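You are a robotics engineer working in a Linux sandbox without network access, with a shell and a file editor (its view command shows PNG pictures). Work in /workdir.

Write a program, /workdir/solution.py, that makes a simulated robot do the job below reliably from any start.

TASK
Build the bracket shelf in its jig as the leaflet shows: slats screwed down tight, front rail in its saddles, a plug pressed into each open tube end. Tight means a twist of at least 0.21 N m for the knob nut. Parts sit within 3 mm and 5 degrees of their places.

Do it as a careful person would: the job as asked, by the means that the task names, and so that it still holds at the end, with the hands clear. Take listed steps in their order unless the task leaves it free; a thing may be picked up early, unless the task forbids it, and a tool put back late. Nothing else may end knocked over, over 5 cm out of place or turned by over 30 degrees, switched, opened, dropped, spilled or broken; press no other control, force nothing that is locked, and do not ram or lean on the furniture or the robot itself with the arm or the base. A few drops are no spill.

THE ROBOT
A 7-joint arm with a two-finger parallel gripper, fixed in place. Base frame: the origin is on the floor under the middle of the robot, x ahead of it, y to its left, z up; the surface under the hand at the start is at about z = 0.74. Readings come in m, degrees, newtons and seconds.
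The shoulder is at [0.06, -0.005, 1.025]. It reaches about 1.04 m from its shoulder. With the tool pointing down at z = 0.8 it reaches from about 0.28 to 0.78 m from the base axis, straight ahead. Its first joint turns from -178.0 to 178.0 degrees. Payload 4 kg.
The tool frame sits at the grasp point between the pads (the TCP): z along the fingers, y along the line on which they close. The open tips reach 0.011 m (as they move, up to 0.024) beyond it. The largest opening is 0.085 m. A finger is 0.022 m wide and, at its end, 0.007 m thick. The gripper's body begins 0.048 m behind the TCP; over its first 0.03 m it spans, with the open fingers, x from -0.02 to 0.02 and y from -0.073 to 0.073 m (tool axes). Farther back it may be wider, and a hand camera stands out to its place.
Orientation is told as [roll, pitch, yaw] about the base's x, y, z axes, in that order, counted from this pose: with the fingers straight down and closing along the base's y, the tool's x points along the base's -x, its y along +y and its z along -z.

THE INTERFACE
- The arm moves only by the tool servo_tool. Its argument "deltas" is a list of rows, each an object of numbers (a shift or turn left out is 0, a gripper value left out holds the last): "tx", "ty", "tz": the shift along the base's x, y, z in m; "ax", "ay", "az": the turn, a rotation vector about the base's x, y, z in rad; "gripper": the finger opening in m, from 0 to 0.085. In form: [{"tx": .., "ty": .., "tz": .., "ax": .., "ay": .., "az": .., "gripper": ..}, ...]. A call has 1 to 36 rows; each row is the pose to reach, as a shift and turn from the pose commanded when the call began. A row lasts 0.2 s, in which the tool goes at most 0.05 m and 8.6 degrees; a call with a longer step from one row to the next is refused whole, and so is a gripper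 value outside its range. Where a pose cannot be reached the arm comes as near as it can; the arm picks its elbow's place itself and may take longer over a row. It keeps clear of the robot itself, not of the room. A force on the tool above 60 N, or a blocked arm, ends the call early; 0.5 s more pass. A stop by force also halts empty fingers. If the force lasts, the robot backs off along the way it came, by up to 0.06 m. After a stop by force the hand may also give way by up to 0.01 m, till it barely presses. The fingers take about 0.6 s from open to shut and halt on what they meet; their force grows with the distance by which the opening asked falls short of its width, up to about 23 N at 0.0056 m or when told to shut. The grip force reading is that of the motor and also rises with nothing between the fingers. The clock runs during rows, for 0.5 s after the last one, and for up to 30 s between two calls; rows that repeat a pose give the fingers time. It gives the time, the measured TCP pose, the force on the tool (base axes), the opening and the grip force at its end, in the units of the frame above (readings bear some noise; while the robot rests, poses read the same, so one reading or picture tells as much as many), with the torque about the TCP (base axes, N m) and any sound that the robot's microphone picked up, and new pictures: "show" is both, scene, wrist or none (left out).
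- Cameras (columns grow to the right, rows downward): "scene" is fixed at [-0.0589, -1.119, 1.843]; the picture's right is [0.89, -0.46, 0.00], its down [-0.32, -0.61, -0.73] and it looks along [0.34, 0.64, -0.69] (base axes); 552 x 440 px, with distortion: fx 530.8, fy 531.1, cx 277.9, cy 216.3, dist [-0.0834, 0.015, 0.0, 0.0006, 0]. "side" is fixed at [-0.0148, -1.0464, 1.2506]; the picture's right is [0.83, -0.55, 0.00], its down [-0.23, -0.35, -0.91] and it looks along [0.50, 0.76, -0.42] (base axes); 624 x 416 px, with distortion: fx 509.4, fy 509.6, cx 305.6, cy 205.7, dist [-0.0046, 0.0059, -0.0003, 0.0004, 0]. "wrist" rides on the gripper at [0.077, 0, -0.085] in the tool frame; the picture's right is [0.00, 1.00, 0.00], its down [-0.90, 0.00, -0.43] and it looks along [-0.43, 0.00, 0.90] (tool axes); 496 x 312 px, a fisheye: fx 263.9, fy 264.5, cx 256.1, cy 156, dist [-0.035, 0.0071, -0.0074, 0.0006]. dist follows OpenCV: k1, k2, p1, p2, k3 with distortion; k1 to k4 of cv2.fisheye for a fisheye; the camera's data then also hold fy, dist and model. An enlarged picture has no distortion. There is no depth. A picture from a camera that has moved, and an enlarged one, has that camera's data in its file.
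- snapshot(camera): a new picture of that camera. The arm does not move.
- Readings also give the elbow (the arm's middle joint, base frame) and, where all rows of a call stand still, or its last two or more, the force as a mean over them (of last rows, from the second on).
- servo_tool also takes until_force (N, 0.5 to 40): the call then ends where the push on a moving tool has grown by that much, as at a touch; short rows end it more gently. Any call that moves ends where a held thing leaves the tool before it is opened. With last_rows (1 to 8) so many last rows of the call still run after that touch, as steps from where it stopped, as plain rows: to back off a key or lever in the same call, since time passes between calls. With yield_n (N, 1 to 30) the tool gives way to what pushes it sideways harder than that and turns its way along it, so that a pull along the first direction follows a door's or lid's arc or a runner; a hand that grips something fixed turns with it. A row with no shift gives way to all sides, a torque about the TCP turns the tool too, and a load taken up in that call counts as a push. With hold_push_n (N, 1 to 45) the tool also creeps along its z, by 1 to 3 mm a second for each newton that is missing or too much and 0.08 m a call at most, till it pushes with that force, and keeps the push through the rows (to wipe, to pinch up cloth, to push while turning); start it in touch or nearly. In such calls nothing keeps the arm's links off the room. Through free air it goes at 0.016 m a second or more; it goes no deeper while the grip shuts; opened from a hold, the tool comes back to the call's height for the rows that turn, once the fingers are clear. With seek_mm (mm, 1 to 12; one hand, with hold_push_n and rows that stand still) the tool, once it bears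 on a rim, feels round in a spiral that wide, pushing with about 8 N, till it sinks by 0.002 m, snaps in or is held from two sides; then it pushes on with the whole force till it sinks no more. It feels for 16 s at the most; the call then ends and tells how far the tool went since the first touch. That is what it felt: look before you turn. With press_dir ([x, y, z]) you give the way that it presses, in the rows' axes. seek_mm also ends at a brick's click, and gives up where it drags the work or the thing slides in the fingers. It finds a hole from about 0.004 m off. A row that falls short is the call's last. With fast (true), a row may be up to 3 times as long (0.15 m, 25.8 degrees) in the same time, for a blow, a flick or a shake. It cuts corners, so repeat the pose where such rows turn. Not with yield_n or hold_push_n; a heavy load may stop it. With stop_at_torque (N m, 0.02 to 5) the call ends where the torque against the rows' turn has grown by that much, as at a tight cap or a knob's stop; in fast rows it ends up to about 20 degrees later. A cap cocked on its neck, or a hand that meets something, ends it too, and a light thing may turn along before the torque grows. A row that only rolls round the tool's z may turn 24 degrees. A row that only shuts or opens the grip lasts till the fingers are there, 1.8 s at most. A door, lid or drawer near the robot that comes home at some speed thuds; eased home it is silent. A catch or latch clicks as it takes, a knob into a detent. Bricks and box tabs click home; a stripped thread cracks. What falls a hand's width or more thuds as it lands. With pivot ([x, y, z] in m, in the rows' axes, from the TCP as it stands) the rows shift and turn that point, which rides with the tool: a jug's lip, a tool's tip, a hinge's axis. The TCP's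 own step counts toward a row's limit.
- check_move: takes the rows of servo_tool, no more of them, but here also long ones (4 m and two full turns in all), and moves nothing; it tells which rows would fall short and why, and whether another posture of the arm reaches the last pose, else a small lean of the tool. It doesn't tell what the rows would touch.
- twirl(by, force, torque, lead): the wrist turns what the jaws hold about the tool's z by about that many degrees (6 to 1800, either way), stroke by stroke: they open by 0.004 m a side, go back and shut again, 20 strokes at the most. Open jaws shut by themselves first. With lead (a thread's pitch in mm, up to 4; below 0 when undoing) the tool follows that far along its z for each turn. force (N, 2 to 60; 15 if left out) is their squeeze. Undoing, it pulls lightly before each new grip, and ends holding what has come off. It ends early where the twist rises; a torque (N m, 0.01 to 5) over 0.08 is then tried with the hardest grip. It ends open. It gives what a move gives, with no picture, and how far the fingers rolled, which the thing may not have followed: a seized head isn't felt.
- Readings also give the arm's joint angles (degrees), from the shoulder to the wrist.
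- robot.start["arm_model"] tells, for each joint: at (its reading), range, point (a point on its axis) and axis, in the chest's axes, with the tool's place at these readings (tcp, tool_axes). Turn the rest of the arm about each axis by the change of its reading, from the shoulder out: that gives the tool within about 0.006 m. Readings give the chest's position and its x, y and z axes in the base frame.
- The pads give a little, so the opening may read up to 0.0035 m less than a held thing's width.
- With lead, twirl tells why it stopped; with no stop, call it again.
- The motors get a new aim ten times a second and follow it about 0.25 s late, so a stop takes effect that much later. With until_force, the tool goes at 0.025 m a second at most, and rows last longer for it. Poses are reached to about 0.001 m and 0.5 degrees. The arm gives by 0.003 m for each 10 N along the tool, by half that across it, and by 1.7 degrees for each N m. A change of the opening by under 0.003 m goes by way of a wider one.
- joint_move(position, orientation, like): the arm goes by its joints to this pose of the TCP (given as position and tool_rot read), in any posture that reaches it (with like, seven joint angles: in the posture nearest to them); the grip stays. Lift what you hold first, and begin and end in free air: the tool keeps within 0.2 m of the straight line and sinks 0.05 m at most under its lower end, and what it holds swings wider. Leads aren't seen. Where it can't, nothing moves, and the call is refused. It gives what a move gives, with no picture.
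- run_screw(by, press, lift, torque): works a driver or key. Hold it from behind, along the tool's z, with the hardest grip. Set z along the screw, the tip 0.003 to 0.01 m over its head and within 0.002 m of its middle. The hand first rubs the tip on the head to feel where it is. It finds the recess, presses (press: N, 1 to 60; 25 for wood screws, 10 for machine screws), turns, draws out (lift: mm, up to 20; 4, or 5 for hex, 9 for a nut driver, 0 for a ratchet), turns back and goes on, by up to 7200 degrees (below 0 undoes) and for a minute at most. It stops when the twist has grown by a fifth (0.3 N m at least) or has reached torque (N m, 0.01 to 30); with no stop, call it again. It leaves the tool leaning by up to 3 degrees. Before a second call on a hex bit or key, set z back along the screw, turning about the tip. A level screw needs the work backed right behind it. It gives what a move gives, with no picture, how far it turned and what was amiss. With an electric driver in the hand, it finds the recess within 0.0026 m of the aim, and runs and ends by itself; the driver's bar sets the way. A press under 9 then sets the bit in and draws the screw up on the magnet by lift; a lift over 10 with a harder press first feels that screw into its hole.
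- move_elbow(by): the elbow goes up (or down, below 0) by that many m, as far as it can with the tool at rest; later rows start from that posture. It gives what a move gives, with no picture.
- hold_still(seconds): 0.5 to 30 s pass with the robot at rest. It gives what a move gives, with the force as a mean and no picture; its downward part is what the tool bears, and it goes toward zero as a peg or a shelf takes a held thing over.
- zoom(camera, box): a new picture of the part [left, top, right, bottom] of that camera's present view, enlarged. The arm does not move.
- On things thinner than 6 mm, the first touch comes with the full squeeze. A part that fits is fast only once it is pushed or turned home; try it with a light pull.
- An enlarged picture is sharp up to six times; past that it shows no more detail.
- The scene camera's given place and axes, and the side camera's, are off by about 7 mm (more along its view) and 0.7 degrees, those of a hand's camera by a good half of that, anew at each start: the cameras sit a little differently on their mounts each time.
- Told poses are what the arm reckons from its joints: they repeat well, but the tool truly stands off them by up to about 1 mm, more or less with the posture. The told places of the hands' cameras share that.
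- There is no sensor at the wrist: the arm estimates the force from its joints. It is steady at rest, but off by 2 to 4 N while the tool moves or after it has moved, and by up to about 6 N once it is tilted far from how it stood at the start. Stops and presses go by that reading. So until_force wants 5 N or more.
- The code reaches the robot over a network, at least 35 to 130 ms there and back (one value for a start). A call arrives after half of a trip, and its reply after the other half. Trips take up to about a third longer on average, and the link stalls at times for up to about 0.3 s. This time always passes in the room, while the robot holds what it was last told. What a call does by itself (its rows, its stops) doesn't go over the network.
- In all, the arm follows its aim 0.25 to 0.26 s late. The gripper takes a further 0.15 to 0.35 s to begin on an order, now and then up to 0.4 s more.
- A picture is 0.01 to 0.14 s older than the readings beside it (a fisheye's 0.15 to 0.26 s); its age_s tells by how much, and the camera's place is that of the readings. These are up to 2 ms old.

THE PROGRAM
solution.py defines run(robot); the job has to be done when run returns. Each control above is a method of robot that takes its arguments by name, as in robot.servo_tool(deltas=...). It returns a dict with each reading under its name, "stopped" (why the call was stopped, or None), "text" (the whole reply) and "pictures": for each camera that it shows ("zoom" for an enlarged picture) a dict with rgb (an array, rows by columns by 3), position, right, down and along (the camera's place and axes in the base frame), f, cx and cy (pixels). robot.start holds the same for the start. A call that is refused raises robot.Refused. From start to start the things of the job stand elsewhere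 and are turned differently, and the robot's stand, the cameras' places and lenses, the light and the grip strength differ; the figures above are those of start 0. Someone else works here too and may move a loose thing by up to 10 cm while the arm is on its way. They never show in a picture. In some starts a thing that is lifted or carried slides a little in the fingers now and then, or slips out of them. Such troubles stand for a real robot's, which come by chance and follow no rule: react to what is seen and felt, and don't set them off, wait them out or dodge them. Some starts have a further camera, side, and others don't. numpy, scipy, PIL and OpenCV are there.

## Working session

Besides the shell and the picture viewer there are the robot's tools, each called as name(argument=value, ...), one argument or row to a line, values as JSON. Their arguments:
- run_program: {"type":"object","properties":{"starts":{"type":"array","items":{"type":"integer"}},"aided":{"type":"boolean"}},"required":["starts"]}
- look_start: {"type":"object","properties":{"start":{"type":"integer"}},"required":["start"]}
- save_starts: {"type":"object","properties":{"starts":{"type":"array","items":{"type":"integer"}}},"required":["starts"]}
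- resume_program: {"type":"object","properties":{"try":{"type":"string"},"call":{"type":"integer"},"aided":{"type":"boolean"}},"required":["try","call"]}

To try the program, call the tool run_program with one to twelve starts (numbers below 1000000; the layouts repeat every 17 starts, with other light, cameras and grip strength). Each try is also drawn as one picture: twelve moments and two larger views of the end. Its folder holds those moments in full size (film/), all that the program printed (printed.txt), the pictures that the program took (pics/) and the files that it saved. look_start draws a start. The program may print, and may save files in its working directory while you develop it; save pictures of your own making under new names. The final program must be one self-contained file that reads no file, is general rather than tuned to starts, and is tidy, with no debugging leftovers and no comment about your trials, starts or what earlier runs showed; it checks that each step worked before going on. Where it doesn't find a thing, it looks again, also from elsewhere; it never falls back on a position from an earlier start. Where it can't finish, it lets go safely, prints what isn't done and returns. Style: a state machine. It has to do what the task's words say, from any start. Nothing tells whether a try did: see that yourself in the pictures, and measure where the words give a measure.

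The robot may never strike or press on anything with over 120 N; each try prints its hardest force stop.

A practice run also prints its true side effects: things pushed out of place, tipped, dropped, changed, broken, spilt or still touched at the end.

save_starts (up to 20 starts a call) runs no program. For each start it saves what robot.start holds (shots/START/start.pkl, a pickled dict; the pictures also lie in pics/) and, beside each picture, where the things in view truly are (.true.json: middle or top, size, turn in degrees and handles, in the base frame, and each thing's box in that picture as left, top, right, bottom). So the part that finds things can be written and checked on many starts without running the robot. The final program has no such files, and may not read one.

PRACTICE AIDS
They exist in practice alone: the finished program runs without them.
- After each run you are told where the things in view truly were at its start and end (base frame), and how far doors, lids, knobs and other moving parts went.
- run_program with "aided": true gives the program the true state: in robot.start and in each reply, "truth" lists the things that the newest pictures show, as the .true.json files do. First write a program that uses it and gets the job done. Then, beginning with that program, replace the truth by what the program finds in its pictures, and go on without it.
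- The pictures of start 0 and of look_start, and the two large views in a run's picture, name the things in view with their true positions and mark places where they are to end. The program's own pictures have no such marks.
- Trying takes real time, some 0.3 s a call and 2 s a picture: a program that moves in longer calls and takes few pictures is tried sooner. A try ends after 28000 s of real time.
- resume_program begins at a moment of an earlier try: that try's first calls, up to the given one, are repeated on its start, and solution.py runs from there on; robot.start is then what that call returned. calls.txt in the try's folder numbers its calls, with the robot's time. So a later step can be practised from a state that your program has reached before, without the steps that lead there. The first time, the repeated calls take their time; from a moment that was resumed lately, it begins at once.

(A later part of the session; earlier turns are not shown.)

```bash
cd /workdir; cat src/e_motion.py; sed -n 1,200p src/f_bench.py
```

```text
# ---------------------------------------------------------------- moving

class Arm:
    """The robot's controls in terms of poses; keeps track of the pose commanded and of what is held."""

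    def __init__(self, robot):
        self.robot, self.planner = robot, Planner(robot.start)
        self.reading = robot.start
        self.aim = self.tool
        self.held = self.grasp = None       # the thing in the fingers, and the tool's pose in its frame
        self.lens, self.mount_error = robot.start["pictures"]["wrist"], np.eye(4)
        self.camera_offsets, self.heard, self.shut = [], "", False

    @property
    def tool(self):
        turned = Rotation.from_euler("xyz", self.reading["tool_rot"], degrees=True).as_matrix()
        return pose(self.reading["position"], turned) @ LEVEL_READING

    @property
    def joints(self):
        return np.array(self.reading["joint angles"])

    @property
    def opening(self):
        return self.reading["gripper_width"]

    def balls(self, opening=None):
        """The balls that fill the hand and what it holds."""
        balls = hand_balls(self.opening if opening is None else opening)
        if self.held is None:
            return balls
        load = apply(inv(self.grasp), self.held.shape.points(0.025))
        return np.vstack([balls, np.c_[load, np.zeros(len(load))]])

    def call(self, control, **arguments):
        try:
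            reply = getattr(self.robot, control)(**arguments)
        except self.robot.Refused as refusal:
            raise Refusal(f"{control} was refused: {refusal}") from None
        if "position" in reply:
            self.reading = reply
        self.heard += " ".join(line for line in reply["text"].splitlines() if line.startswith("heard"))
        if self.held and (self.opening < 0.008 or "left the tool" in (reply.get("stopped") or "")):
            name, self.held, self.aim = self.held.kind.name, None, self.tool
            raise Setback(f"the {name} slipped out of the fingers")
        return reply

    def follow(self, poses, **options):
        """Sends poses as rows; tells whether the tool went all the way."""
        opening = options.pop("opening", None)
        for first in range(0, len(poses), 36):
            part = poses[first:first + 36]
            rows = [dict(zip(("tx", "ty", "tz", "ax", "ay", "az"),
                             np.r_[tool[:3, 3] - self.aim[:3, 3], rotation_between(self.aim, tool)].tolist()))
                    for tool in part]
            if opening is not None:
                rows = [dict(row, gripper=float(opening)) for row in rows]
            reply = self.call("servo_tool", deltas=rows, **options)
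            if reply["stopped"] or "short" in reply["text"]:
                self.aim = self.tool
                return False
            self.aim = part[-1]
        return True

    def line(self, goal, step=0.025, rest=0):
        """Goes straight to a pose through free air."""
        if not self.follow(between(self.aim, goal, step, 6) + [goal] * rest):
            raise Setback(f"a move ended early: {self.reading['stopped'] or 'out of reach'}")

    def settle(self, goal):
        """Goes to a pose and takes out what the arm falls short of it."""
        self.line(goal, step=0.01, rest=1)
        distance, angle = apart(self.tool, goal)
        if distance > MM or angle > 0.4:
            self.aim = self.tool
            self.line(goal, rest=1)

    def feel(self, goal, force, step=0.005):
        """Goes straight towards a pose until it meets that force; tells whether it did."""
        return not self.follow(between(self.aim, goal, step, 3), until_force=force)

    def short_of(self, goal, way):
        """How far the tool stands before a pose, along a direction."""
        return (goal[:3, 3] - self.tool[:3, 3]) @ way

    def open_to(self, opening):
        self.shut = opening == 0
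        self.follow([self.aim], opening=opening)

    def swing(self, tool, joints):
        """Goes by the joints to a pose and posture."""
        angles = Rotation.from_matrix((tool @ LEVEL_READING)[:3, :3]).as_euler("xyz", degrees=True)
        reply = self.call("joint_move", position=tool[:3, 3].tolist(), orientation=angles.tolist(), like=joints.tolist())
        self.aim = self.tool if reply["stopped"] else tool
        if reply["stopped"]:
            raise Setback(f"a journey ended early: {reply['stopped']}")

    def travel(self, goal, joints, things, risk):
        """Goes around the things to a pose and posture; tells whether there was a way."""
        for refusals in range(4):
            routes = self.planner.routes(self.joints, joints, self.balls(), things, risk if self.held else None)
            route = next(itertools.islice(routes, refusals, None), None)
            if route is None:
                break
            legs = [leg for start, end in zip([self.joints, *route], route)
                    for leg in np.linspace(start, end, int(np.abs(end - start).max() / 75) + 2)[1:]]
            with contextlib.suppress(Refusal):
                for leg in legs:
                    self.swing(goal if leg is legs[-1] else self.planner.kinematics.forward(leg)[0][0], leg)
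                return True
        return False

    def look(self, points=None):
        """A view from the hand: enlarged to take in some points, or else the whole picture."""
        self.follow([self.aim])
        if points is None:
            picture = self.call("snapshot", camera="wrist")["pictures"]["wrist"]
        else:
            whole = View(self.lens, self.tool @ MOUNT @ self.mount_error)
            pixels, size = whole.pixels(np.asarray(points)), np.array(whole.rgb.shape[1::-1])
            half = np.minimum(max(np.ptp(pixels, axis=0).max() / 2 + 8, 42), size / 2 - 1)
            middle = np.clip((pixels.min(axis=0) + pixels.max(axis=0)) / 2, half, size - half)
            box = np.r_[middle - half, middle + half].round().astype(int).tolist()
            picture = self.call("zoom", camera="wrist", box=box)["pictures"]["zoom"]
        camera = camera_place(picture)
        self.camera_offsets.append(camera[:3, 3] - (self.tool @ MOUNT)[:3, 3])
        camera = pose(-np.median(self.camera_offsets, axis=0)) @ camera
        self.aim = camera @ inv(MOUNT)
        return View(picture, camera @ self.mount_error, Thing(hand_shape(self.opening + 2 * MM), self.aim))


def camera_place(picture):
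    axes = np.array([picture["right"], picture["down"], picture["along"]]).T
    return pose(picture["position"], Rotation.from_matrix(axes).as_matrix())


def viewpoint(target, distance, yaw, lean=0.0):
    """The tool's pose that has the camera look at a point (in target's frame) from above, its top towards yaw."""
    return target @ turn("z", yaw) @ turn("y", lean) @ shift(z=distance) @ turn("z", -90) @ DOWN @ inv(MOUNT)


# ---------------------------------------------------------------- the bench and what lies on it

TABLE = shift(z=0.74)


def blue(tint):
    return ramp(-tint[..., 1] - tint[..., 2], -0.2, 0.5)


# The cues below take tints that are counted from the bench top's.

def steel(tint):
    warmth = tint[..., 1] + tint[..., 2]
    return np.minimum(ramp(warmth, -0.1, -0.3), ramp(warmth, -0.85, -0.6))


def pine(tint):
    return ramp(tint[..., 2], 0.04, 0.13)


def red(tint):
    return ramp(tint[..., 1], 0.2, 0.5)


def black(tint):
    return np.minimum(ramp(tint[..., 0], -0.3, -0.6), steel(tint - 0.05))


def paper(tint):
    return np.minimum(ramp(tint[..., 1] + tint[..., 2], -0.05, -0.2), ramp(tint[..., 0], -0.4, -0.1))


LOOKALIKES = {BRACKET, RAIL, PLUG, POCKET, LEAFLET}, {SLAT}, {KNOB}


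class Kind:
    """A kind of part: its shape, its looks, and the ways it can be laid on the bench, the handiest first.

    The shape is the same in symmetry turns about its z, and in rolls turns about its length.
    """

    def __init__(self, name, count, shape, cue, tone, rests, symmetry=1, rolls=1):
        self.name, self.count, self.shape, self.cue, self.tone = name, count, shape, cue, np.array(tone)
        self.rests, self.symmetry, self.rolls = rests, symmetry, rolls
        self.small = np.ptp(shape.corners, axis=0).max() < 0.05
        self.core = shape.core(0.0015 if self.small else 0.004)

    def righted(self, place):
        """The same place, told with the most upright of the part's like sides on top."""
        middle = self.shape.corners.mean(axis=0)
        return max((place @ about(middle, turn("x", 360 * k / self.rolls)) for k in range(self.rolls)), key=lambda twin: twin[2, 2])


PLUG_IN_HOLDER = shift(z=0.020)
PLUG_LYING = shift(z=0.0122) @ turn("y", -77.5)

BRACKETS = Kind("bracket", 2, BRACKET, steel, WARMER, [shift(0.11, 0.11 * face, 0.0125) @ turn("x", 90 * face) for face in (-1, 1)])
SLATS = Kind("slat", 2, SLAT, pine, (0, -0.2, -0.9), [np.eye(4), shift(z=0.0225) @ turn("x", 55)], symmetry=2, rolls=2)
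RAILS = Kind("rail", 1, RAIL, steel, WARMER, [np.eye(4)], symmetry=2, rolls=4)
KNOBS = Kind("knob", 4, KNOB, red, LESS_RED, [np.eye(4), shift(z=0.010) @ turn("y", -77), shift(z=0.0145) @ turn("y", -95)], symmetry=5)
PLUGS = Kind("plug", 6, PLUG, black, (0.6, 0.55, 0.55), [PLUG_LYING, shift(z=0.0125) @ turn("y", -90), shift(z=0.014)], symmetry=4)

# How the parts are laid out for the job, and the turns in which they are sought.
LAID_OUT = {BRACKETS: (BRACKETS.rests, range(0, 360, 3)), SLATS: (SLATS.rests[:1], range(0, 180, 2)), RAILS: (RAILS.rests, range(0, 180, 2)),
            KNOBS: (KNOBS.rests[:1], [0]), PLUGS: ([PLUG_IN_HOLDER], range(0, 90, 10))}

# Where the camera looks on a tour: a point in the jig's frame, from how far, and the yaws and leans to choose from.
TOUR = (((-0.075, 0, 0.08), 0.36, (180,), (20, 30)), ((-0.10, -0.42, 0), 0.40, (-135, -90, -45), (0, 12)),
        ((-0.06, -0.20, 0), 0.40, (-135, -90, -45), (0, 12)), ((-0.075, 0, 0.08), 0.32, (-110, -90), (15, 25)),
        ((-0.24, -0.05, 0), 0.40, (-90, -45, 0), (0, 12)), ((-0.075, 0, 0.08), 0.34, (-20, 0, 20), (-20, -10, 0)),
        ((-0.12, 0.42, 0), 0.40, (-45, 0, 45), (0, 12)), ((-0.10, 0.22, 0), 0.40, (0, 45), (0, 12)),
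        ((-0.075, 0, 0.08), 0.32, (45, 65), (15, 25)))
WIDER_TOUR = (((0.2, 0.42, 0), 0.45, (0, 30, 60), (-10, -20, -30)), ((0.2, 0.15, 0), 0.45, (-30, 0, 30), (-10, -20, -30)),
              ((-0.06, 0, 0.03), 0.5, (-90, -110, -70), (-42, -35)), ((-0.075, 0, 0.1), 0.48, (-45, 0, 45), (0, 10, -10)),
              ((-0.08, 0, 0.03), 0.42, (-30, 30, -45, 45), (-40, -30)), ((-0.06, 0, 0.03), 0.5, (90, 110, 70), (-42, -35)),
              ((0.1, -0.45, 0), 0.48, (-60, -30, 0), (-10, -20, -30)))


class Part(Thing):
    """A part of the shelf; it is loose until it has been built in."""

    def __init__(self, kind, place):
        super().__init__(kind.shape, place)
        self.kind, self.loose = kind, True

    @property
    def upright(self):
        return self.place[2, 2] > 0.95


class Bench:
    """Knows where things are, and takes the hand about among them."""

    def __init__(self, arm):
        self.arm, self.planner = arm, arm.planner
        self.jig, self.top, self.walls = (Thing(shape, np.eye(4)) for shape in (JIG, BENCH, WALLS))
        self.fixtures, self.parts = [self.jig, self.top, self.walls], []

    def place_jig(self, place):
        self.jig.place = self.top.place = self.walls.place = place

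    def things(self, *left_out):
        return [thing for thing in self.fixtures + self.parts if thing not in left_out]

    def standing(self, *left_out):
        """What rises far enough from the bench to hide things."""
        return [thing for thing in self.things(self.top, self.walls, *left_out)
                if thing.corners[:, 2].max() > self.jig.place[2, 3] + 0.06]

    def loose(self, kind):
        return [part for part in self.parts if part.kind is kind and part.loose]

    def missing(self, kind):
        return kind.count - sum(part.kind is kind for part in self.parts)

    def risk(self, points):
        """How bad a fall from some points would be: the higher and the nearer to an open edge of the bench, the worse."""
        x, y, z = apply(inv(self.jig.place), points).T
        return z + 4 * np.clip(0.05 + 0.3 * z - np.minimum(x - BENCH_AREA[0], y - BENCH_AREA[2]), 0, None)

    def free_places(self, kind, rest):
        """For spots on the bench top, the nearest to the hand first, the turns in which a part has room to rest there."""
        x0, x1, y0, y1 = BENCH_AREA
        room, others = 0.055 if kind.small else 0.025, self.things(self.top)
        spots = [self.jig.place @ shift(x, y) for x in np.arange(x0, x1, 0.04) for y in np.arange(y0, y1, 0.04)]
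        turns = np.array([turned @ rest for turned in spun(np.eye(4), 8)])
        points = np.array([apply(turned, kind.shape.points(0.025)) for turned in turns])
        for spot in sorted(spots, key=lambda spot: apart(spot, self.arm.aim)[0]):
            x, y, _ = (points + (inv(self.jig.place) @ spot)[:3, 3]).T
            inside = np.min([x - x0, x1 - x, y - y0, y1 - y], axis=(0, 1)) > room
            if inside.any() and self.planner.gaps(spot[None, None, :3, 3], 0, others) > room:
                free = inside & (self.planner.gaps(apply(spot, points), 0, others) > room)
                if free.any():
                    yield spot @ turns[free]

    def cost(self, tools, onward=()):
        """How awkward it is for the arm to follow some poses and then the handiest of some onward ways."""
        balls, things = self.arm.balls(), self.things()
        cost, joints = self.planner.posture(tools, self.arm.joints, balls, things)
        if joints is None or not onward:
            return cost
        return cost + min(self.planner.posture(way, joints, balls, things)[0] for way in onward)

    def ways_out(self, tool):
        """Straight ways from a pose into the open, the best first."""
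        balls, things = self.arm.balls(), self.things()
        back = -tool[:3, 2]
        ways = [UP, back, back * (1, 1, 0) + 0.05 * UP] + [frame[:3, 0] + 0.1 * UP for frame in spun(self.jig.place, 8)]
        options = []
        for way in ways:
            line = [pose(length * way / norm(way)) @ tool for length in np.arange(0, 0.25, 0.01)]
            gaps = self.planner.hand_gap(line, balls, things)
            options += [(gaps[end] - gaps[0] - 0.001 * end, line[:end + 1:2]) for end in (4, 8, 12, 18, 24)
                        if gaps[:end].min() > min(gaps[0] - MM, 0.008)]
        return [line for gain, line in sorted(options, key=lambda option: -option[0]) if gain > 0]

    def withdraw(self):
        """Takes the hand straight out into the open, if it is not there."""
        arm = self.arm
        for line in self.ways_out(arm.aim):
            if self.planner.can_follow(arm.joints, line, arm.balls(), self.things()):
                return arm.line(line[-1], step=0.015)

    def get_to(self, tools):
        """Takes the tool to the first of some poses, in a posture from which it can follow the rest; tells whether there was a way."""
        arm, things = self.arm, self.things()

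        def posture(poses):
            return self.planner.posture(poses, arm.joints, arm.balls(), things)[1]

        joints = posture(tools)
        if joints is None or arm.travel(tools[0], joints, things, self.risk):
            return joints is not None
        self.withdraw()
        entries = ((line[-1], posture([*line[::-1], *tools])) for line in [*self.ways_out(tools[0]), tools[:1]])
        for entry, joints in itertools.islice((pair for pair in entries if pair[1] is not None), 3):
            if arm.travel(entry, joints, things, self.risk):
                arm.line(tools[0], step=0.015)
                return True
        return False

    def go(self, tools):
        if not self.get_to(tools):
            raise Setback("there is no free way for the arm")

    def look_from(self, tools, points=None):
        """A view from the handiest of some poses, or None if none can be reached."""
        gaps = self.planner.hand_gap(tools, self.arm.balls(), self.things())
        costs = np.array([self.cost([tool]) if gap > 0.025 else np.inf for tool, gap in zip(tools, gaps)])
        costs += [(slant(tool) / 15) ** 2 for tool in tools]
        for index in np.argsort(costs)[:2]:
            if np.isfinite(costs[index]) and self.get_to([tools[index]]):
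                return self.arm.look(points)
        return None

    @contextlib.contextmanager
    def keeping_clear_of(self, *things):
        self.fixtures += things
        try:
            yield
```

```bash
cd /workdir; sed -n 201,400p src/f_bench.py; cat src/g_hand.py
```

```text
        finally:
            self.fixtures = [thing for thing in self.fixtures if thing not in things]

    def tour(self, stops):
        """Views from well above anything that may lie on the bench."""
        self.arm.open_to(0.085)
        with self.keeping_clear_of(Thing(UNSEEN, self.jig.place)):
            views = [self.look_from([viewpoint(self.jig.place @ pose(point), distance, yaw, lean) for yaw in yaws for lean in leans])
                     for point, distance, yaws, leans in stops]
        return [view for view in views if view]

    def close_ups(self, part, count=3):
        """Enlarged views of a part from directions well apart, with as little in the way as may be."""
        middle, core, others = part.middle, apply(part.place, part.kind.core), self.things(part)
        frame = pose(middle, self.jig.place[:3, :3])
        around = np.vstack([part.corners + step for step in (-0.015, 0.015)])
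        tools = [viewpoint(frame, distance, yaw, lean) for distance in ((0.2, 0.28, 0.4) if part.kind.small else (0.3, 0.38))
                 for yaw in range(0, 360, 30) for lean in (25, 0, -25, -45)]
        eyes = np.array([(tool @ MOUNT)[:3, 3] for tool in tools])
        open_view = np.array([np.mean(~np.any([other.hides(core, eye) for other in others], axis=0)) for eye in eyes])
        distances = norm(eyes - middle, axis=1)
        directions, merit, views = (eyes - middle) / distances[:, None], open_view - distances, []
        while len(views) < count and merit.max() > -0.1:
            best = np.flatnonzero(merit > merit.max() - 0.15)
            view = self.look_from([tools[index] for index in best], around)
            if view is None:
                merit[best] = -1
            else:
                views.append(view)
                way = view.camera[:3, 3] - middle
                merit -= 2 * np.clip(directions @ way / norm(way) - 0.6, 0, None)
        return views


class Finder:
    """Finds the jig and the parts in the hand camera's views, and enters them on the bench."""

    def __init__(self, bench):
        self.bench, self.arm = bench, bench.arm
        self.wood = None    # the bench top's tint

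    def spot_jig(self, picture):
        """Finds about where the jig stands from a picture of the whole scene."""
        view = View(picture, camera_place(picture))
        found = Plan([view], TABLE, (0, 1.0, -0.9, 0.6), 0.011, 0.006).search(blue, JIG, np.eye(4), range(0, 360, 5), band=0.015)
        if not found:
            raise Setback("the jig is not in sight")
        turned = [found[0][1] @ about((-0.078, 0, 0), turn("z", angle)) for angle in (0, 90, 180, 270)]
        self.bench.place_jig(max((cover(view, blue(tints(view.rgb)), JIG, place) for place in turned), key=lambda pair: pair[0])[1])

    def calibrate(self, views):
        """Finds the jig exactly, and how the hand camera sits: the jig tells its turn, the fingers its shift."""
        place = cover(views[0], blue(tints(views[0].rgb)), JIG, self.bench.jig.place)[1]
        place, agreement, error = fit_edges(views, JIG, place, (10, 10, 1, 0, 0, 2), (15, 10, 6, 4, 2), WARMER,
                                            mount_doubt=(4, 4, 5, 0.5, 0.5, 0.5))
        for _ in range(3):
            fingers = [View(view.picture, MOUNT @ self.arm.mount_error @ error) for view in views]
            shifted = fit_edges(fingers, pad_edges(self.arm.opening), np.eye(4), np.zeros(6), (2, 1, 0.7), BRIGHTER,
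                                mount_doubt=(2, 2, 2, 0, 0, 0))[2]
            for view in views:
                view.camera = view.camera @ shifted
            place, agreement, turned = fit_edges(views, JIG, place, (3, 3, 3, 0.1, 0.1, 1), (3, 1.5, 1.5), WARMER,
                                                 mount_doubt=(0, 0, 0, 0.5, 0.5, 0.5))
            error = error @ shifted @ turned
        if agreement < 0.5:
            raise Setback("the jig is not where the fixed camera shows it")
        self.bench.place_jig(place)
        self.arm.mount_error = self.arm.mount_error @ error

    def find_leaflet(self, views):
        jig = self.bench.jig
        plan = Plan(views, jig.place, BENCH_AREA, 0, 0.004, [jig])
        self.wood = np.median(plan.tints[plan.seen], axis=0)
        feet = plan.search(lambda tint: paper(tint - self.wood), LEAFLET_FOOT, np.eye(4), range(-30, 31, 2), band=0.012)
        fits = [fit_edges(views, LEAFLET, foot @ LEAFLET_LEAN, (10, 10, 0, 0, 2, 3), (20, 10, 5, 3), things=[jig], axes=foot)
                for _, foot in feet[:5]]
        place, agreement, _ = max(fits, key=lambda result: result[1], default=(None, 0, None))
        if agreement > 0.45:
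            self.bench.fixtures.append(Thing(LEAFLET, place))

    def evidence(self, view, part):
        """What each pixel says for or against a part being there; steel mirrors its surroundings, so little speaks against it."""
        bench, cue = self.bench, part.kind.cue
        group = next(group for group in LOOKALIKES if part.shape in group)
        explained = view.silhouette([thing for thing in bench.things(part) if thing.shape in group], margin=1)
        evidence = cue(tints(view.rgb) - self.wood)
        return np.where(evidence < 0, 0.7 if cue is steel else 2, view.silhouette([bench.top]) & ~explained) * evidence

    def colour_share(self, part, views):
        """How much of a part shows its colour in the views, as far as it is in sight."""
        core, others = apply(part.place, part.kind.core), self.bench.things(part, self.bench.top)
        cues = np.concatenate([map_coordinates(part.kind.cue(tints(view.rgb) - self.wood), view.pixels(core).T[::-1], order=0)
                               [view.shows(core, others)] for view in views])
        return np.mean(cues > 0) if len(cues) else 0.0

    def confirm(self, part, views, doubt=3.0):
        """Tells whether a part at rest is seen near its known place, and if so corrects that."""
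        bench = self.bench
        views = sorted(views, key=lambda view: norm(view.camera[:3, 3] - part.middle))[:3]
        spin = 30 if part.kind is KNOBS else 4
        on_bench = part.corners[:, 2].max() < bench.jig.place[2, 3] + 0.04
        tilt, tone = (0, part.kind.tone) if on_bench else (2, np.zeros(3))
        place, agreement, _ = fit_edges(views, part.shape, part.place, (doubt, doubt, 0.7, tilt, tilt, spin), (2 * doubt, doubt, 2, 1.2, 1),
                                        tone, bench.standing(part), axes=pose(part.middle, bench.jig.place[:3, :3]))
        known, part.place = part.place, place
        if agreement < 0.35 or self.colour_share(part, views) < 0.4:
            part.place = known
        return part.place is place

    def find_laid_out(self, views):
        """Enters the parts that lie the way they are laid out for the job."""
        bench = self.bench
        plan = Plan(views, bench.jig.place, BENCH_AREA, 0.02, 0.003, bench.standing())
        for kind, (rests, turns) in LAID_OUT.items():
            found = [pair for rest in rests for pair in plan.search(lambda tint: kind.cue(tint - self.wood), kind.shape, rest, turns)]
            for score, place in sorted(found, key=lambda pair: -pair[0]):
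                if not bench.missing(kind) or score < 0.45:
                    break
                part, points = Part(kind, place), apply(place, kind.shape.points(0.008))
                overlap = max((np.mean(other.distance(points) < 0.002) for other in bench.parts), default=0)
                if overlap < 0.15 and self.confirm(part, views, 4.0):
                    bench.parts.append(part)
        bench.fixtures += [Thing(PEDESTAL, plug.place) for plug in bench.loose(PLUGS)]

    def survey(self):
        """The first look over the bench."""
        views = self.bench.tour(TOUR)
        if len(views) < 4:
            raise Setback("the bench cannot be looked over")
        self.calibrate(views)
        self.find_leaflet(views)
        self.find_laid_out(views)

    def hull(self, part, views, frame, low, high, cell):
        bench = self.bench
        return Hull(views, [self.evidence(view, part) for view in views], frame, low, high, cell, bench.things(part, bench.top, bench.walls))

    def identify(self, part):
        """Looks closely round the known place of a part; tells whether it is there, however it lies, and if so corrects its place."""
        bench, kind = self.bench, part.kind
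        views = bench.close_ups(part)
        if len(views) < 2:
            return False
        corners, margin = apply(inv(bench.jig.place), part.corners), 0.02 if kind.small else 0.05
        hull = self.hull(part, views, bench.jig.place, np.maximum(corners.min(axis=0) - margin, (-1, -1, 0)), corners.max(axis=0) + margin,
                         0.0012 if kind.small else 0.004)
        results, others = [], bench.things(part, bench.top)
        for score, place in hull.search(kind.core, 12):
            place, agreement, _ = fit_edges(views, part.shape, place, (3, 3, 3, 8, 8, 8), (4, 3, 2, 1.5, 1) if kind.small else (10, 7, 5, 3, 2, 1.5),
                                            kind.tone, others, axes=pose(Thing(part.shape, place).middle))
            results.append((agreement + hull.score(kind.core, place), agreement, place))
        _, agreement, place = max(results, key=lambda result: result[0])
        part.place = kind.righted(place)
        return agreement > 0.35 and self.colour_share(part, views) > (0.8 if kind.small else 0.4)

    def hunt(self, kind, views):
        """Enters the missing parts of a kind, wherever and however they have come to lie."""
        bench = self.bench
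        hull = self.hull(Part(kind, np.eye(4)), views, bench.jig.place, *BENCH_SPACE, 0.007)
        for _ in range(6):
            score, place = hull.search(kind.core, 1)[0]
            if not bench.missing(kind) or score < 0.05:
                break
            part = Part(kind, place)
            hull.clear(part)
            bench.parts.append(part)
            seen = False
            try:
                seen = self.identify(part)
            finally:
                if not seen:
                    bench.parts.remove(part)

    def search(self):
        """Looks over the bench anew: forgets the loose parts that have gone, and finds the missing ones."""
        bench = self.bench
        views = bench.tour(TOUR + WIDER_TOUR)
        if not any(thing.shape is LEAFLET for thing in bench.fixtures):
            self.find_leaflet(views)
        bench.parts = [part for part in bench.parts if not part.loose or self.confirm(part, views) or self.identify(part)]
        for kind in filter(bench.missing, LAID_OUT):
            self.hunt(kind, views)


# ---------------------------------------------------------------- handling parts

def from_above(point, yaw, width):
    """A grasp straight down with the fingertips at a point and the camera towards yaw."""
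    return pose(point) @ turn("z", yaw) @ DOWN @ shift(z=-fingertip(width))


def over_floor(tool, balls):
    """Whether the hand stays above the floor of the frame that its pose is given in."""
    return slant(tool) < 70 and (apply(tool, balls[:, :3])[:, 2] - balls[:, 3]).min() > 0.5 * MM


class Grip:
    """A way to take a part.

    A grasp is a demerit and the pose of the tool in the part's frame. The hand comes with
    that opening, takes a last look from hover away, and shuts on that width.
    """

    def __init__(self, grasps, width, opening, hover):
        self.grasps, self.width, self.opening, self.hover = grasps, width, opening, hover


def pinch(frames, depths, width, opening, hover):
    """Closes along the y of one of some frames, from any side, with the fingertips one of some depths past its origin."""
    return Grip([(4 * i + 4 * j, frame @ turn("y", tilt) @ from_above((0, 0, -depth * MM), yaw, width))
                 for i, frame in enumerate(frames) for j, depth in enumerate(depths)
                 for tilt in range(0, 360, 15) for yaw in (0, 180)], width, opening, hover)


BRACKET_BY_SIDE = Grip([(abs(tilt) + yaw / 45, shift(-0.076, 0, 0.1875) @ turn("x", 90 * face) @ turn("y", tilt)
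                         @ from_above((0, 0, (abs(tilt) / 5.5 - 9.5) * MM), yaw, 0.025))
                        for yaw in (0, 180) for face in (1, -1) for tilt in (0, -15, 15, -30, 30)], 0.025, 0.045, 0.1)
BRACKET_BY_TOP = Grip([(0, from_above((-0.076, 0, 0.179), 0, 0.025))], 0.025, 0.06, 0.09)
SLAT_BY_EDGES = Grip([(2 * i + 6 * j, from_above((x, 0, z), 0, 0.055))
                      for i, x in enumerate((0.032, 0.05, 0.01)) for j, z in enumerate((0.003, 0.0075))], 0.055, 0.065, 0.08)
RAIL_BY_MIDDLE = Grip([(8 * i, from_above((x, 0, 0.008), 0, 0.025)) for i, x in enumerate((0, 0.03))], 0.025, 0.042, 0.1)
KNOB_BY_HEAD = Grip([(0, from_above((0, 0, 0.009), yaw, 0.029)) for yaw in (90, -90)], 0.029, 0.045, 0.06)
PLUG_BY_TOP = Grip([(0, from_above((0, 0, 0.002), 0, 0.025))], 0.025, 0.042, 0.05)
PLUG_ASLANT = Grip([(0, shift(-0.003, 0, 0.0105) @ turn("y", 50) @ from_above((0, 0, 0), 180, 0.025))], 0.025, 0.042, 0.05)
PLUG_BY_SIDE = Grip([(0, shift(-0.0095, 0, 0.0135) @ turn("y", 90) @ from_above((0, 0, 0), 180, 0.025))], 0.025, 0.042, 0.05)

# The grip that a part is laid ready for, and the grips for one that lies awkwardly.
HANDY = {BRACKETS: BRACKET_BY_SIDE, SLATS: SLAT_BY_EDGES, RAILS: RAIL_BY_MIDDLE, KNOBS: KNOB_BY_HEAD, PLUGS: PLUG_BY_SIDE}
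ANYHOW = {
    BRACKETS: [pinch([shift(x, 0, 0.1875) @ turn("x", roll) for x in (-0.076, -0.11, -0.036) for roll in (90, 0)]
                     + [shift(z=0.145) @ turn("z", spin) for spin in (90, 0)], (9, 4), 0.025, 0.045, 0.1)],
    SLATS: [pinch([shift(x, 0, 0.0075) for x in (0, 0.04, 0.075)], (4, 0), 0.055, 0.065, 0.08),
            pinch([shift(x, y, 0.0075) @ turn("x", 90) for x in (0, 0.04, 0.075) for y in (-0.015, 0.015)], (8,), 0.015, 0.032, 0.08)],
    RAILS: [pinch([shift(x, 0, 0.0125) @ turn("x", roll) for x in (0, 0.035, 0.07) for roll in (0, 90)], (8, 3), 0.025, 0.042, 0.1)],
    KNOBS: [pinch([shift(z=z) @ turn("z", spin) for z in (0.0155, 0.012) for spin in (90, 0)], (7, 2), 0.029, 0.04, 0.06)],
    PLUGS: [pinch([shift(z=z) for z in (0.0055, 0.0095, 0.0015)], (7, 3, 0), 0.025, 0.042, 0.05)],
}


class Hand:
    """Picks parts up, keeps an eye on them, and lets them go."""

    def __init__(self, finder):
        self.finder, self.bench, self.arm = finder, finder.bench, finder.arm
        self.origin = None      # the place that the held part was taken from

    def choices(self, part, grip, goals=()):
        """Pairs of the part's place and a grasp on it that is clear of other things; first the handiest, here and at one of the goals."""
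        bench, gap, options = self.bench, self.bench.planner.hand_gap, []
        wide, shut, floor = hand_balls(grip.opening), hand_balls(grip.width), inv(bench.jig.place)
        for place, (demerit, grasp) in itertools.product(spun(part.place, part.kind.symmetry), grip.grasps):
            tool = place @ grasp
            if over_floor(floor @ tool, shut) and over_floor(floor @ tool, wide):
                down = [tool @ shift(z=-back) for back in (grip.hover, 0.6 * grip.hover, 0.03, 0.015, 0)]
                up = [raised(tool, height) for height in (0, 0.025, 0.05)]
                room = min(gap(down, wide, bench.things(bench.top)).min(), gap(up, shut, bench.things(part, bench.top)).min())
                if room > 1.2 * MM:
                    options.append((demerit + 60 / (room / MM + 1) + (slant(tool) / 15) ** 2, [down[0], tool, up[-1]], place, grasp))
        costed = (((penalty + bench.cost(way, [[raised(goal @ grasp, 0.05), goal @ grasp] for goal in goals])), place, grasp)
                  for penalty, way, place, grasp in sorted(options, key=lambda option: option[0]))
        reachable = itertools.islice((option for option in costed if np.isfinite(option[0])), 12)
        return [option[1:] for option in sorted(reachable, key=lambda option: option[0])]

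    def pick(self, part, grip, goals=(), away=UP):
        """Takes a part that is to go to one of some places, after a last look at it; tells whether the grip can get at it."""
        arm, bench, name = self.arm, self.bench, part.kind.name
        for place, grasp in self.choices(part, grip, goals)[:4]:
            arm.open_to(grip.opening)
            tool = place @ grasp
            if bench.get_to([tool @ shift(z=-grip.hover), tool, raised(tool, 0.05)]):
                break
        else:
            return False
        part.place = place
        if not self.finder.confirm(part, [arm.look(part.corners)], 2.5):
            raise Setback(f"the {name} is no longer where it was seen")
        tool = part.place @ grasp
        arm.line(tool @ shift(z=-0.035))
        if arm.feel(tool, 10):
            raise Setback(f"the fingers met something beside the {name}")
        arm.open_to(0)
        if not -0.004 < arm.opening - grip.width < 0.003:
            raise Setback(f"the fingers shut to {arm.opening / MM:.0f} mm on the {name}")
        self.origin = part.place
        bench.parts.remove(part)
        bench.fixtures += [Thing(POCKET, holder.place) for holder in bench.fixtures
                           if holder.shape is PEDESTAL and apart(holder.place, part.place)[0] < 0.01]
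        arm.held, arm.grasp = part, grasp @ pose((inv(tool) @ arm.tool)[:3, 3] * [1, 0, 1])
        arm.line(pose(0.05 * away) @ arm.aim, step=0.012)
        return True

    def reach(self, places, grip):
        """Brings the open fingers round a seated part, which is at any of some places."""
        arm = self.arm
        ways = [[place @ grip.grasps[0][1] @ shift(z=-back) for back in (0.04, 0)] for place in places]
        way = min(ways, key=self.bench.cost)
        arm.open_to(grip.opening)
        self.bench.go(way)
        if arm.feel(way[-1], 10):
            raise Setback("the fingers met something")

    def carry(self, places, offset):
        """Brings the held part near the handiest of some places, the tool offset along its own axes; gives that place."""
        ways = [[place @ self.arm.grasp @ pose(offset), place @ self.arm.grasp] for place in places]
        best = int(np.argmin([self.bench.cost(way) for way in ways]))
        self.bench.go(ways[best])
        return places[best]

    def check_grasp(self, view):
        """Corrects how the held part sits in the fingers, where it may have slid or pivoted."""
        arm, part = self.arm, self.arm.held
        expected, pads = arm.aim @ inv(arm.grasp), arm.aim @ shift(z=0.015)
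        spin = 10 if part.kind is KNOBS else 1
        fits = [fit_edges([view], part.shape, expected, (1.5, 0.5, 0.4, 0.5, 1, spin), (3, 2, 1, 0.7), axes=pads)]
        if fits[0][1] < 0.8:
            fits += [fit_edges([view], part.shape, pads @ shift(z=sag) @ turn("y", pivot) @ inv(pads) @ expected,
                               (4, 0.5, 3, 0.5, 4, spin), (8, 5, 3, 2, 1, 0.7), axes=pads) for sag in (0, 0.005) for pivot in (0, -8, 8)]
        place, agreement, _ = max(fits, key=lambda result: result[1] + 0.08 * (result is fits[0]))
        if agreement < 0.4:
            raise Setback(f"the {part.kind.name} has shifted in the fingers")
        part.place, arm.grasp = place, inv(place) @ arm.aim

    def lower(self, place, above, force):
        """Sets the held part down from that far above a place; tells how far short of it the part has stopped."""
        arm = self.arm
        goal = place @ arm.grasp
        arm.settle(raised(goal, above))
        arm.feel(raised(goal, -0.003), force, step=0.004)
        return arm.short_of(goal, -UP)

    def hand_over(self):
        """Counts the held part as lying where it now is."""
        arm = self.arm
        if arm.held:
            arm.held.place = arm.tool @ inv(arm.grasp)
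            self.bench.parts.append(arm.held)
            arm.held = None

    def release(self, back=0.05):
        """Opens the fingers and draws them back."""
        arm = self.arm
        self.hand_over()
        arm.open_to(min(arm.opening + 0.016, 0.065))
        arm.line(arm.aim @ shift(z=-back), step=0.015)

    def free_place(self, rest):
        """Where the held part can lie on the bench the way rest says, handy for this grasp and for the next; or None."""
        arm, bench, kind = self.arm, self.bench, self.arm.held.kind
        balls, others = arm.balls(arm.opening + 0.02), bench.things(bench.top)
        next_grasp = min(HANDY[kind].grasps + [(40, arm.grasp)], key=lambda pair: pair[0] + slant(rest @ pair[1]))[1]
        best = np.inf, None
        for rank, places in enumerate(bench.free_places(kind, rest)):
            if 2 * rank > best[0] - 10:
                break
            for place in places:
                way, onward = ([raised(tool, 0.05), tool, tool @ shift(z=-0.05)] for tool in (place @ arm.grasp, place @ next_grasp))
                if bench.planner.hand_gap(way + onward, balls, others).min() > 0.015:
                    best = min(best, (2 * rank + bench.cost(way, [onward]), place), key=lambda pair: pair[0])
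        return best[1]

    def put_down(self, *to_come):
        """Lays the held part on the bench, clear of things to come and as handily as its grasp allows; or else where it was taken."""
        arm, part = self.arm, self.arm.held
        rests = [twin for rest in part.kind.rests for twin in spun(rest, part.kind.symmetry)
                 if over_floor(raised(twin @ arm.grasp, 0.003), hand_balls(arm.opening))]
        with self.bench.keeping_clear_of(*to_come):
            place = next((place for place in map(self.free_place, rests) if place is not None), self.origin)
        self.bench.go([raised(place @ arm.grasp, 0.05), place @ arm.grasp])
        self.lower(place, 0.025, 6)
        self.release()
        part.place = place

    def take_anyhow(self, part):
        """Takes a part in whatever way lets it be laid down most handily; tells whether it can be got at."""
        for rest, grip in itertools.product(part.kind.rests, ANYHOW[part.kind]):
            balls = hand_balls(grip.width)
            grasps = [(demerit + (slant(rest @ grasp) / 15) ** 2, grasp) for demerit, grasp in grip.grasps if over_floor(rest @ grasp, balls)]
            if self.pick(part, Grip(grasps, grip.width, grip.opening, grip.hover)):
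                return True
        return False

    def clear(self, away):
        """Gets the hand empty and into the open; what it holds is first drawn away in that direction."""
        arm = self.arm
        if arm.held:
            arm.feel(pose(0.04 * away) @ arm.aim, 15)
            self.put_down()
        elif arm.shut:
            arm.open_to(min(arm.opening + 0.016, 0.065))
        self.bench.withdraw()
```

```bash
cd /workdir; cat src/h_steps.py src/i_machine.py
```

```text
# ---------------------------------------------------------------- the leaflet's steps

SIDES = {"left": 1, "right": -1}


class Step:
    """Brings one part to its seat, which is given in the jig's frame."""

    kind = grip = None
    base = None     # the step whose part this one may push out of place

    def __init__(self, hand, name, seat):
        self.hand, self.arm, self.bench = hand, hand.arm, hand.bench
        self.name, self.local_seat = name, seat
        self.part, self.tries = None, 0
        self.caught = self.done = False     # a part that has caught must not be pulled at

    @property
    def seat(self):
        return self.bench.jig.place @ self.local_seat

    @property
    def seats(self):
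        """The places at which the part sits right."""
        return spun(self.seat, self.kind.symmetry)

    def at_seat(self, place):
        return apart(place, self.seat)[0] < 0.016

    def away(self, place):
        """The direction in which a part comes away from a place."""
        return self.seat[:3, 2] if self.at_seat(place) else UP

    def preference(self, part):
        """Of the loose parts, the one for which this is least is taken."""
        return norm(part.middle - self.bench.jig.middle)

    def reopen(self):
        self.done, self.part.loose = False, True

    def fetch(self):
        """Takes the part; tells whether it lies so that this can be done."""
        return self.hand.pick(self.part, self.grip, self.seats, self.away(self.part.place))

    def fit(self):
        """Brings the held part to its seat."""
        raise NotImplementedError

    def secure(self):
        """Makes the seated part fast, where that is a job of its own."""

    def glance(self):
        """A view of the seat from where the hand has let go."""
        return self.arm.look(apply(self.seat, (1.5 if self.kind.small else 1) * self.kind.shape.corners))

    def offset(self, views, doubt=(2, 2, 1)):
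        """How far from its seat the views show the part, along the jig's axes; infinite if they do not show it."""
        part, jig = self.part, self.bench.jig.place
        seated = Thing(part.shape, min(self.seats, key=lambda seat: apart(seat, part.place)[1]))
        place, agreement, _ = fit_edges(views, part.shape, seated.place, (*doubt, 1, 1, 30 if self.kind is KNOBS else 1),
                                        (2.5 * max(doubt), 3, 1.5, 1), things=self.bench.things(part), axes=pose(seated.middle, jig[:3, :3]))
        return (Thing(part.shape, place).middle - seated.middle) @ jig[:3, :3] if agreement > 0.4 else np.full(3, np.inf)

    def check(self):
        """Tells whether the part is seen where it belongs: at a glance, or else from other sides."""
        part = self.part
        if norm(self.offset([self.glance()])) > 0.003 and norm(self.offset(self.bench.close_ups(part))) > 0.003:
            return False
        part.place = min(self.seats, key=lambda seat: apart(seat, part.place)[1])
        return True

    def locate(self, view, shape, place, doubt=(2, 2, 0.7)):
        """Where a shape near the seat is as the hand now sees it; doubt counts along the jig's axes."""
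        found, agreement, _ = fit_edges([view], shape, place, (*doubt, 0, 0, 0), (2 * max(doubt), 3, 1.5, 0.7),
                                        things=[self.arm.held, *(part for part in self.bench.parts if part.kind is SLATS)],
                                        axes=self.bench.jig.place)
        if agreement < 0.35:
            raise Setback(f"the place for the {self.kind.name} is not where it should be")
        return found

    def set_down(self, seat, above):
        """Lowers the held part into its seat, and feels for the way in if it stops short."""
        arm = self.arm
        if self.hand.lower(seat, above, 8) > 0.004:
            arm.follow([arm.aim] * 10, hold_push_n=10, seek_mm=3)
            if arm.short_of(seat @ arm.grasp, -UP) > 0.004:
                raise Setback(f"the {self.kind.name} did not go down into its place")
            arm.feel(seat @ arm.grasp, 8, step=0.002)
        self.hand.release(back=0.08)


class SetBracket(Step):
    kind, grip = BRACKETS, BRACKET_BY_TOP
    twin = None     # the step of the other bracket

    def preference(self, part):
        return super().preference(part) - part.upright

    def fetch(self):
        side = np.sign(self.part.place[2, 1])
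        if not self.part.upright and self.twin.done and side * self.twin.local_seat[1, 3] > 0:
            # The fork that this bracket needs is taken, so the seated bracket changes sides first.
            self.twin.reopen()
            self.part = self.twin.part
        return (self.part.upright or self.stand_up(side)) and super().fetch()

    def stand_up(self, side):
        """Takes the bracket by its side and stands it across the jig's fork on that side, to be taken from above."""
        arm, hand = self.arm, self.hand
        rest = (self.bench.jig.place @ shift(-0.171, side * 0.11, 0.198) @ turn("z", side * 12) @ turn("y", 5)
                @ shift(0.12, 0, -0.175))
        if not hand.pick(self.part, BRACKET_BY_SIDE, [rest]):
            return False
        self.bench.go([raised(rest @ arm.grasp, 0.06), rest @ arm.grasp])
        hand.check_grasp(arm.look())
        goal = rest @ arm.grasp
        arm.line(raised(goal, 0.012))
        if not arm.feel(raised(goal, -0.005), 10) or arm.short_of(goal, -UP) > 0.005:
            raise Setback("the bracket did not come down in the fork")
        hand.release()
        arm.line(raised(arm.aim, 0.1))
        return True

    def fit(self):
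        arm, seat = self.arm, self.seat
        hover = seat @ shift(-0.025, 0, 0.05) @ arm.grasp
        if apart(arm.aim, hover)[0] < 0.1:
            arm.line(hover)
        else:
            self.bench.go([hover, seat @ arm.grasp])
        self.hand.check_grasp(arm.look())
        leaning = shift(x=-0.0015) @ about((0, 0, 0.1875), turn("y", -2.5)) @ arm.grasp
        arm.line(seat @ shift(-0.015, 0, 0.034) @ arm.grasp)
        arm.settle(raised(seat @ leaning, 0.034))
        if not arm.feel(raised(seat @ leaning, 0.016), 15):
            arm.feel(raised(seat @ arm.grasp, -0.002), 15)
        if arm.short_of(seat @ arm.grasp, -UP) > 0.003:
            raise Setback("the bracket's foot did not go into its socket")
        self.hand.release(back=0.09)


class PressPlug(Step):
    """Presses a plug into an end of a tube that the jig backs."""

    kind = PLUGS

    def __init__(self, hand, name, tube, end):
        super().__init__(hand, name, max(spun(tube.local_seat @ end, 4), key=lambda seat: seat[2, 0]))
        self.base, self.level = tube, self.local_seat[2, 0] > 0.5
        self.grip = PLUG_BY_SIDE if self.level else PLUG_BY_TOP

    def preference(self, part):
        return norm(part.middle[:2]) + (part.upright == self.level)

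    def fetch(self):
        hand, part = self.hand, self.part
        if not self.level:
            return super().fetch() or hand.pick(part, PLUG_ASLANT, self.seats)
        if part.upright and hand.pick(part, PLUG_ASLANT):
            hand.put_down()
        return hand.pick(part, self.grip, [self.seat], self.away(part.place))

    def fit(self):
        arm, tube = self.arm, self.base
        seat = self.hand.carry([self.seat], (0.045, 0, -0.012)) if self.level else self.hand.carry(self.seats, (-0.025, 0, -0.03))
        view = arm.look(np.vstack([apply(place, PLUG.corners) for place in (seat, arm.aim @ inv(arm.grasp))]))
        self.hand.check_grasp(view)
        mouth = self.locate(view, tube.kind.shape, tube.seat) @ inv(tube.seat) @ seat

        def tool(out, up=0.0):
            return raised(mouth @ shift(z=out) @ arm.grasp, up)

        arm.line(tool(0.028))
        arm.settle(tool(0.018))
        arm.heard = ""
        try:
            self.press(tool, -mouth[:3, 2])
        finally:
            self.caught = "snap" in arm.heard
            if self.caught:
                self.hand.hand_over()
        if not self.caught:
            raise Setback("the plug did not snap in")
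        self.hand.release()

    def press(self, tool, way):
        """Pushes the plug home; tool gives the tool's pose with the plug so far out of the tube and so far up."""
        arm = self.arm
        arm.feel(tool(-0.001), 6, step=0.003)
        if arm.short_of(tool(0), way) > 0.004:
            arm.follow([arm.aim] * 10, hold_push_n=12, seek_mm=3, press_dir=way.tolist())
        for overshoot in (0.005, 0.008):
            if "snap" not in arm.heard and arm.short_of(tool(0), way) < 0.004:
                arm.follow([pose(overshoot * way) @ arm.tool] * 2)
        arm.follow([arm.tool])


class PressRailPlug(PressPlug):
    """The rail is loose in its saddles: the plug bears down on it so that it stays put under the push."""

    def press(self, tool, way):
        arm = self.arm
        arm.line(tool(0, 0.0005), step=0.003, rest=2)
        unloaded, pushed = arm.reading["mean force"][2], 0.0
        for down in (0.006, 0.008):
            arm.follow([tool(-pushed, -down / 2)] + [tool(-pushed, -down)] * 3)
            if arm.reading["mean force"][2] - unloaded < 5:
                break
            arm.follow([tool(-pushed - push, -down) for push in (0.002, 0.004, 0.006, 0.006)])
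            pushed = -arm.short_of(tool(0), way)
            if "snap" in arm.heard:
                break
        arm.follow([raised(arm.tool, 0.0005)])
        if "snap" in arm.heard:
            arm.settle(pose((self.seat @ arm.grasp)[:3, 3], arm.aim[:3, :3]))

    def check(self):
        along = self.offset([self.glance()], (2, 4, 1))[1]
        if 0.0015 < abs(along) < np.inf:
            self.base.slide(-along)
        return super().check()


class LaySlat(Step):
    kind, grip = SLATS, SLAT_BY_EDGES

    def fit(self):
        arm = self.arm
        seat = self.hand.carry(self.seats, (0, -0.05, -0.05))
        self.hand.check_grasp(arm.look())
        stud = seat @ shift(x=0.11)
        view = arm.look(apply(stud, [(0, 0, 0), (0, 0, 0.028), (0, 0.05, 0.065), (0, 0.08, 0.065)]))
        self.hand.check_grasp(view)
        self.set_down(self.locate(view, STUD, stud) @ shift(x=-0.11), 0.032)


class ScrewKnob(Step):
    kind, grip = KNOBS, KNOB_BY_HEAD
    TORQUE = 0.32

    @property
    def seats(self):
        return spun(self.seat, 8)

    def fit(self):
        arm = self.arm
        seat = self.hand.carry(self.seats, (-0.025, 0, -0.03))
        view = arm.look(np.vstack([apply(seat, [(0, 0, 0), (0, 0, 0.013)]), apply(arm.aim @ inv(arm.grasp), 1.4 * KNOB.corners)]))
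        self.hand.check_grasp(view)
        seat = raised(self.locate(view, STUD, raised(seat, -0.015)), 0.015)
        arm.line(raised(seat @ arm.grasp, 0.022))
        if self.hand.lower(seat, 0.016, 6) > 0.009:
            arm.follow([arm.aim] * 6, hold_push_n=8, seek_mm=3)
        if arm.short_of(seat @ arm.grasp, -UP) > 0.009:
            raise Setback("the knob did not go over its stud")
        self.hand.hand_over()
        self.caught = True

    def secure(self):
        arm = self.arm
        if not arm.shut:
            self.hand.reach([raised(seat, self.part.place[2, 3] - seat[2, 3]) for seat in self.seats], self.grip)
        for _ in range(6):
            reason = arm.call("twirl", by=1800, lead=1.0, torque=self.TORQUE)["stopped"]
            arm.aim = arm.tool
            if reason:
                break
        self.hand.release(back=0.04)
        if "torque asked for" not in (reason or ""):
            raise Setback(f"the knob did not come tight: {reason}")
        self.part.place = self.seat


class LayRail(Step):
    kind, grip = RAILS, RAIL_BY_MIDDLE

    def fit(self):
        self.set_down(self.hand.carry(self.seats, (0, 0, -0.05)), 0.018)

    def slide(self, distance):
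        """Moves the rail along in its saddles, to the jig's left."""
        arm = self.arm
        self.hand.reach(self.seats, self.grip)
        arm.open_to(0)
        arm.line(pose(distance * self.bench.jig.place[:3, 1]) @ raised(arm.aim, MM), step=0.002, rest=2)
        self.hand.release()

    def glance(self):
        tools = [viewpoint(self.seat, 0.25, yaw, lean) for yaw in (90, -90) for lean in (0, 10, -10)]
        return self.bench.look_from(tools) or super().glance()


def leaflet(hand):
    """The steps in the leaflet's order."""
    brackets = {side: SetBracket(hand, f"{side} bracket", shift(0, sign * 0.11, 0.012)) for side, sign in SIDES.items()}
    brackets["left"].twin, brackets["right"].twin = brackets["right"], brackets["left"]
    rows = dict(zip(("back", "front"), STUDS_X))
    rail = LayRail(hand, "front rail", shift(SADDLE_X, 0, 0.212) @ turn("z", 90))
    return [
        *brackets.values(),
        *(PressPlug(hand, f"plug in the {side} {name}", bracket, end)
          for name, end in (("upright", UPRIGHT_END), ("arm", ARM_END)) for side, bracket in brackets.items()),
        *(LaySlat(hand, f"{row} slat", shift(x, 0, 0.212) @ turn("z", 90)) for row, x in rows.items()),
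        *(ScrewKnob(hand, f"{row} {side} knob nut", shift(x, sign * 0.11, 0.227)) for row, x in rows.items() for side, sign in SIDES.items()),
        rail,
        *(PressRailPlug(hand, f"plug in the rail's {side} end", rail, end) for side, end in zip(SIDES, RAIL_ENDS)),
    ]


# ---------------------------------------------------------------- the state machine

State = enum.Enum("State", "ORIENT PREPARE CHOOSE FETCH REARRANGE FIT SECURE CHECK RECOVER SEARCH INSPECT FINISH END")


class Job:
    """Each state is a method that gives the next state; a setback leads to RECOVER."""

    TRIES = 10      # for each step

    def __init__(self, robot):
        self.arm = Arm(robot)
        self.bench = Bench(self.arm)
        self.finder = Finder(self.bench)
        self.hand = Hand(self.finder)
        self.steps = leaflet(self.hand)
        self.step, self.oriented = self.steps[0], False

    def run(self, state=State.ORIENT):
        while state is not State.END:
            try:
                state = getattr(self, state.name.lower())()
            except Setback as setback:
                print(f"{self.step.name}: {setback}")
                state = self.try_again(State.RECOVER if self.oriented else State.ORIENT)

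    def try_again(self, state):
        self.step.tries += 1
        return state if self.step.tries < self.TRIES else State.FINISH

    def orient(self):
        """Finds the jig and everything on the bench; each new try looks from elsewhere."""
        arm, tries = self.arm, self.step.tries
        cameras = sorted(arm.robot.start["pictures"])
        camera = cameras[tries % len(cameras)]
        if tries:
            arm.line(shift(y=0.12 * (-1) ** tries) @ arm.aim)
        self.finder.spot_jig(arm.call("snapshot", camera=camera)["pictures"][camera])
        self.finder.survey()
        self.oriented = True
        return State.SEARCH if any(map(self.bench.missing, LAID_OUT)) else State.PREPARE

    def prepare(self):
        """Before anything is built, moves the knobs that the shelf would hang over."""
        bench, hand = self.bench, self.hand
        if any(step.done for step in self.steps):
            return State.CHOOSE
        shelf = [Thing(step.kind.shape, step.seat) for step in self.steps]
        for knob in bench.loose(KNOBS):
            above = knob.middle + np.arange(0, 0.25, 0.01)[:, None] * UP
            if min(thing.distance(above).min() for thing in shelf) < 0.06 and (hand.pick(knob, KNOB_BY_HEAD) or hand.take_anyhow(knob)):
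                hand.put_down(*shelf)
        return State.CHOOSE

    def choose(self):
        """Takes the first step that is not done, and a part for it."""
        self.step = step = next((step for step in self.steps if not step.done), self.steps[-1])
        if step.done:
            return State.INSPECT
        parts = self.bench.loose(step.kind)
        if not parts:
            raise Setback(f"no {step.kind.name} is in sight")
        step.part = min(parts, key=lambda part: (not step.at_seat(part.place), step.preference(part)))
        step.caught &= step.at_seat(step.part.place)
        return State.SECURE if step.caught else State.FETCH

    def fetch(self):
        return State.FIT if self.step.fetch() else State.REARRANGE

    def rearrange(self):
        """Lays a part that cannot be taken as it lies so that it can."""
        part = self.step.part
        if not self.hand.take_anyhow(part):
            raise Setback(f"the {part.kind.name} cannot be reached")
        self.hand.put_down()
        return self.try_again(State.CHOOSE if self.finder.identify(part) else State.SEARCH)

    def fit(self):
        self.step.fit()
        return State.SECURE

    def secure(self):
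        self.step.secure()
        return State.CHECK

    def check(self):
        step = self.step
        if not step.check():
            raise Setback(f"the {step.kind.name} is not seen at its place")
        step.done, step.part.loose = True, False
        return State.CHOOSE

    def recover(self):
        self.free_hand()
        return State.SEARCH

    def search(self):
        """Brings what is known of the bench up to date."""
        base = self.step.base
        if base and not base.check():
            base.reopen()
        self.finder.search()
        return State.PREPARE

    def inspect(self):
        """Looks whether the rail, which nothing holds down, has stayed in its saddles."""
        if not self.step.base.check():
            raise Setback("the rail has left its saddles")
        return State.FINISH

    def finish(self):
        """Leaves the hand empty and clear of the work, and says what is not done."""
        arm = self.arm
        with contextlib.suppress(Setback):
            if self.oriented:
                self.free_hand()
        with contextlib.suppress(Setback):
            if arm.held:
                arm.feel(raised(arm.aim, -0.4), 6)
                self.hand.release()
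        for step in self.steps:
            if not step.done:
                print(f"not done: {step.name}")
        return State.END

    def free_hand(self):
        arm = self.arm
        self.hand.clear(self.step.away(arm.tool @ inv(arm.grasp)) if arm.held else UP)


def run(robot):
    Job(robot).run()
```

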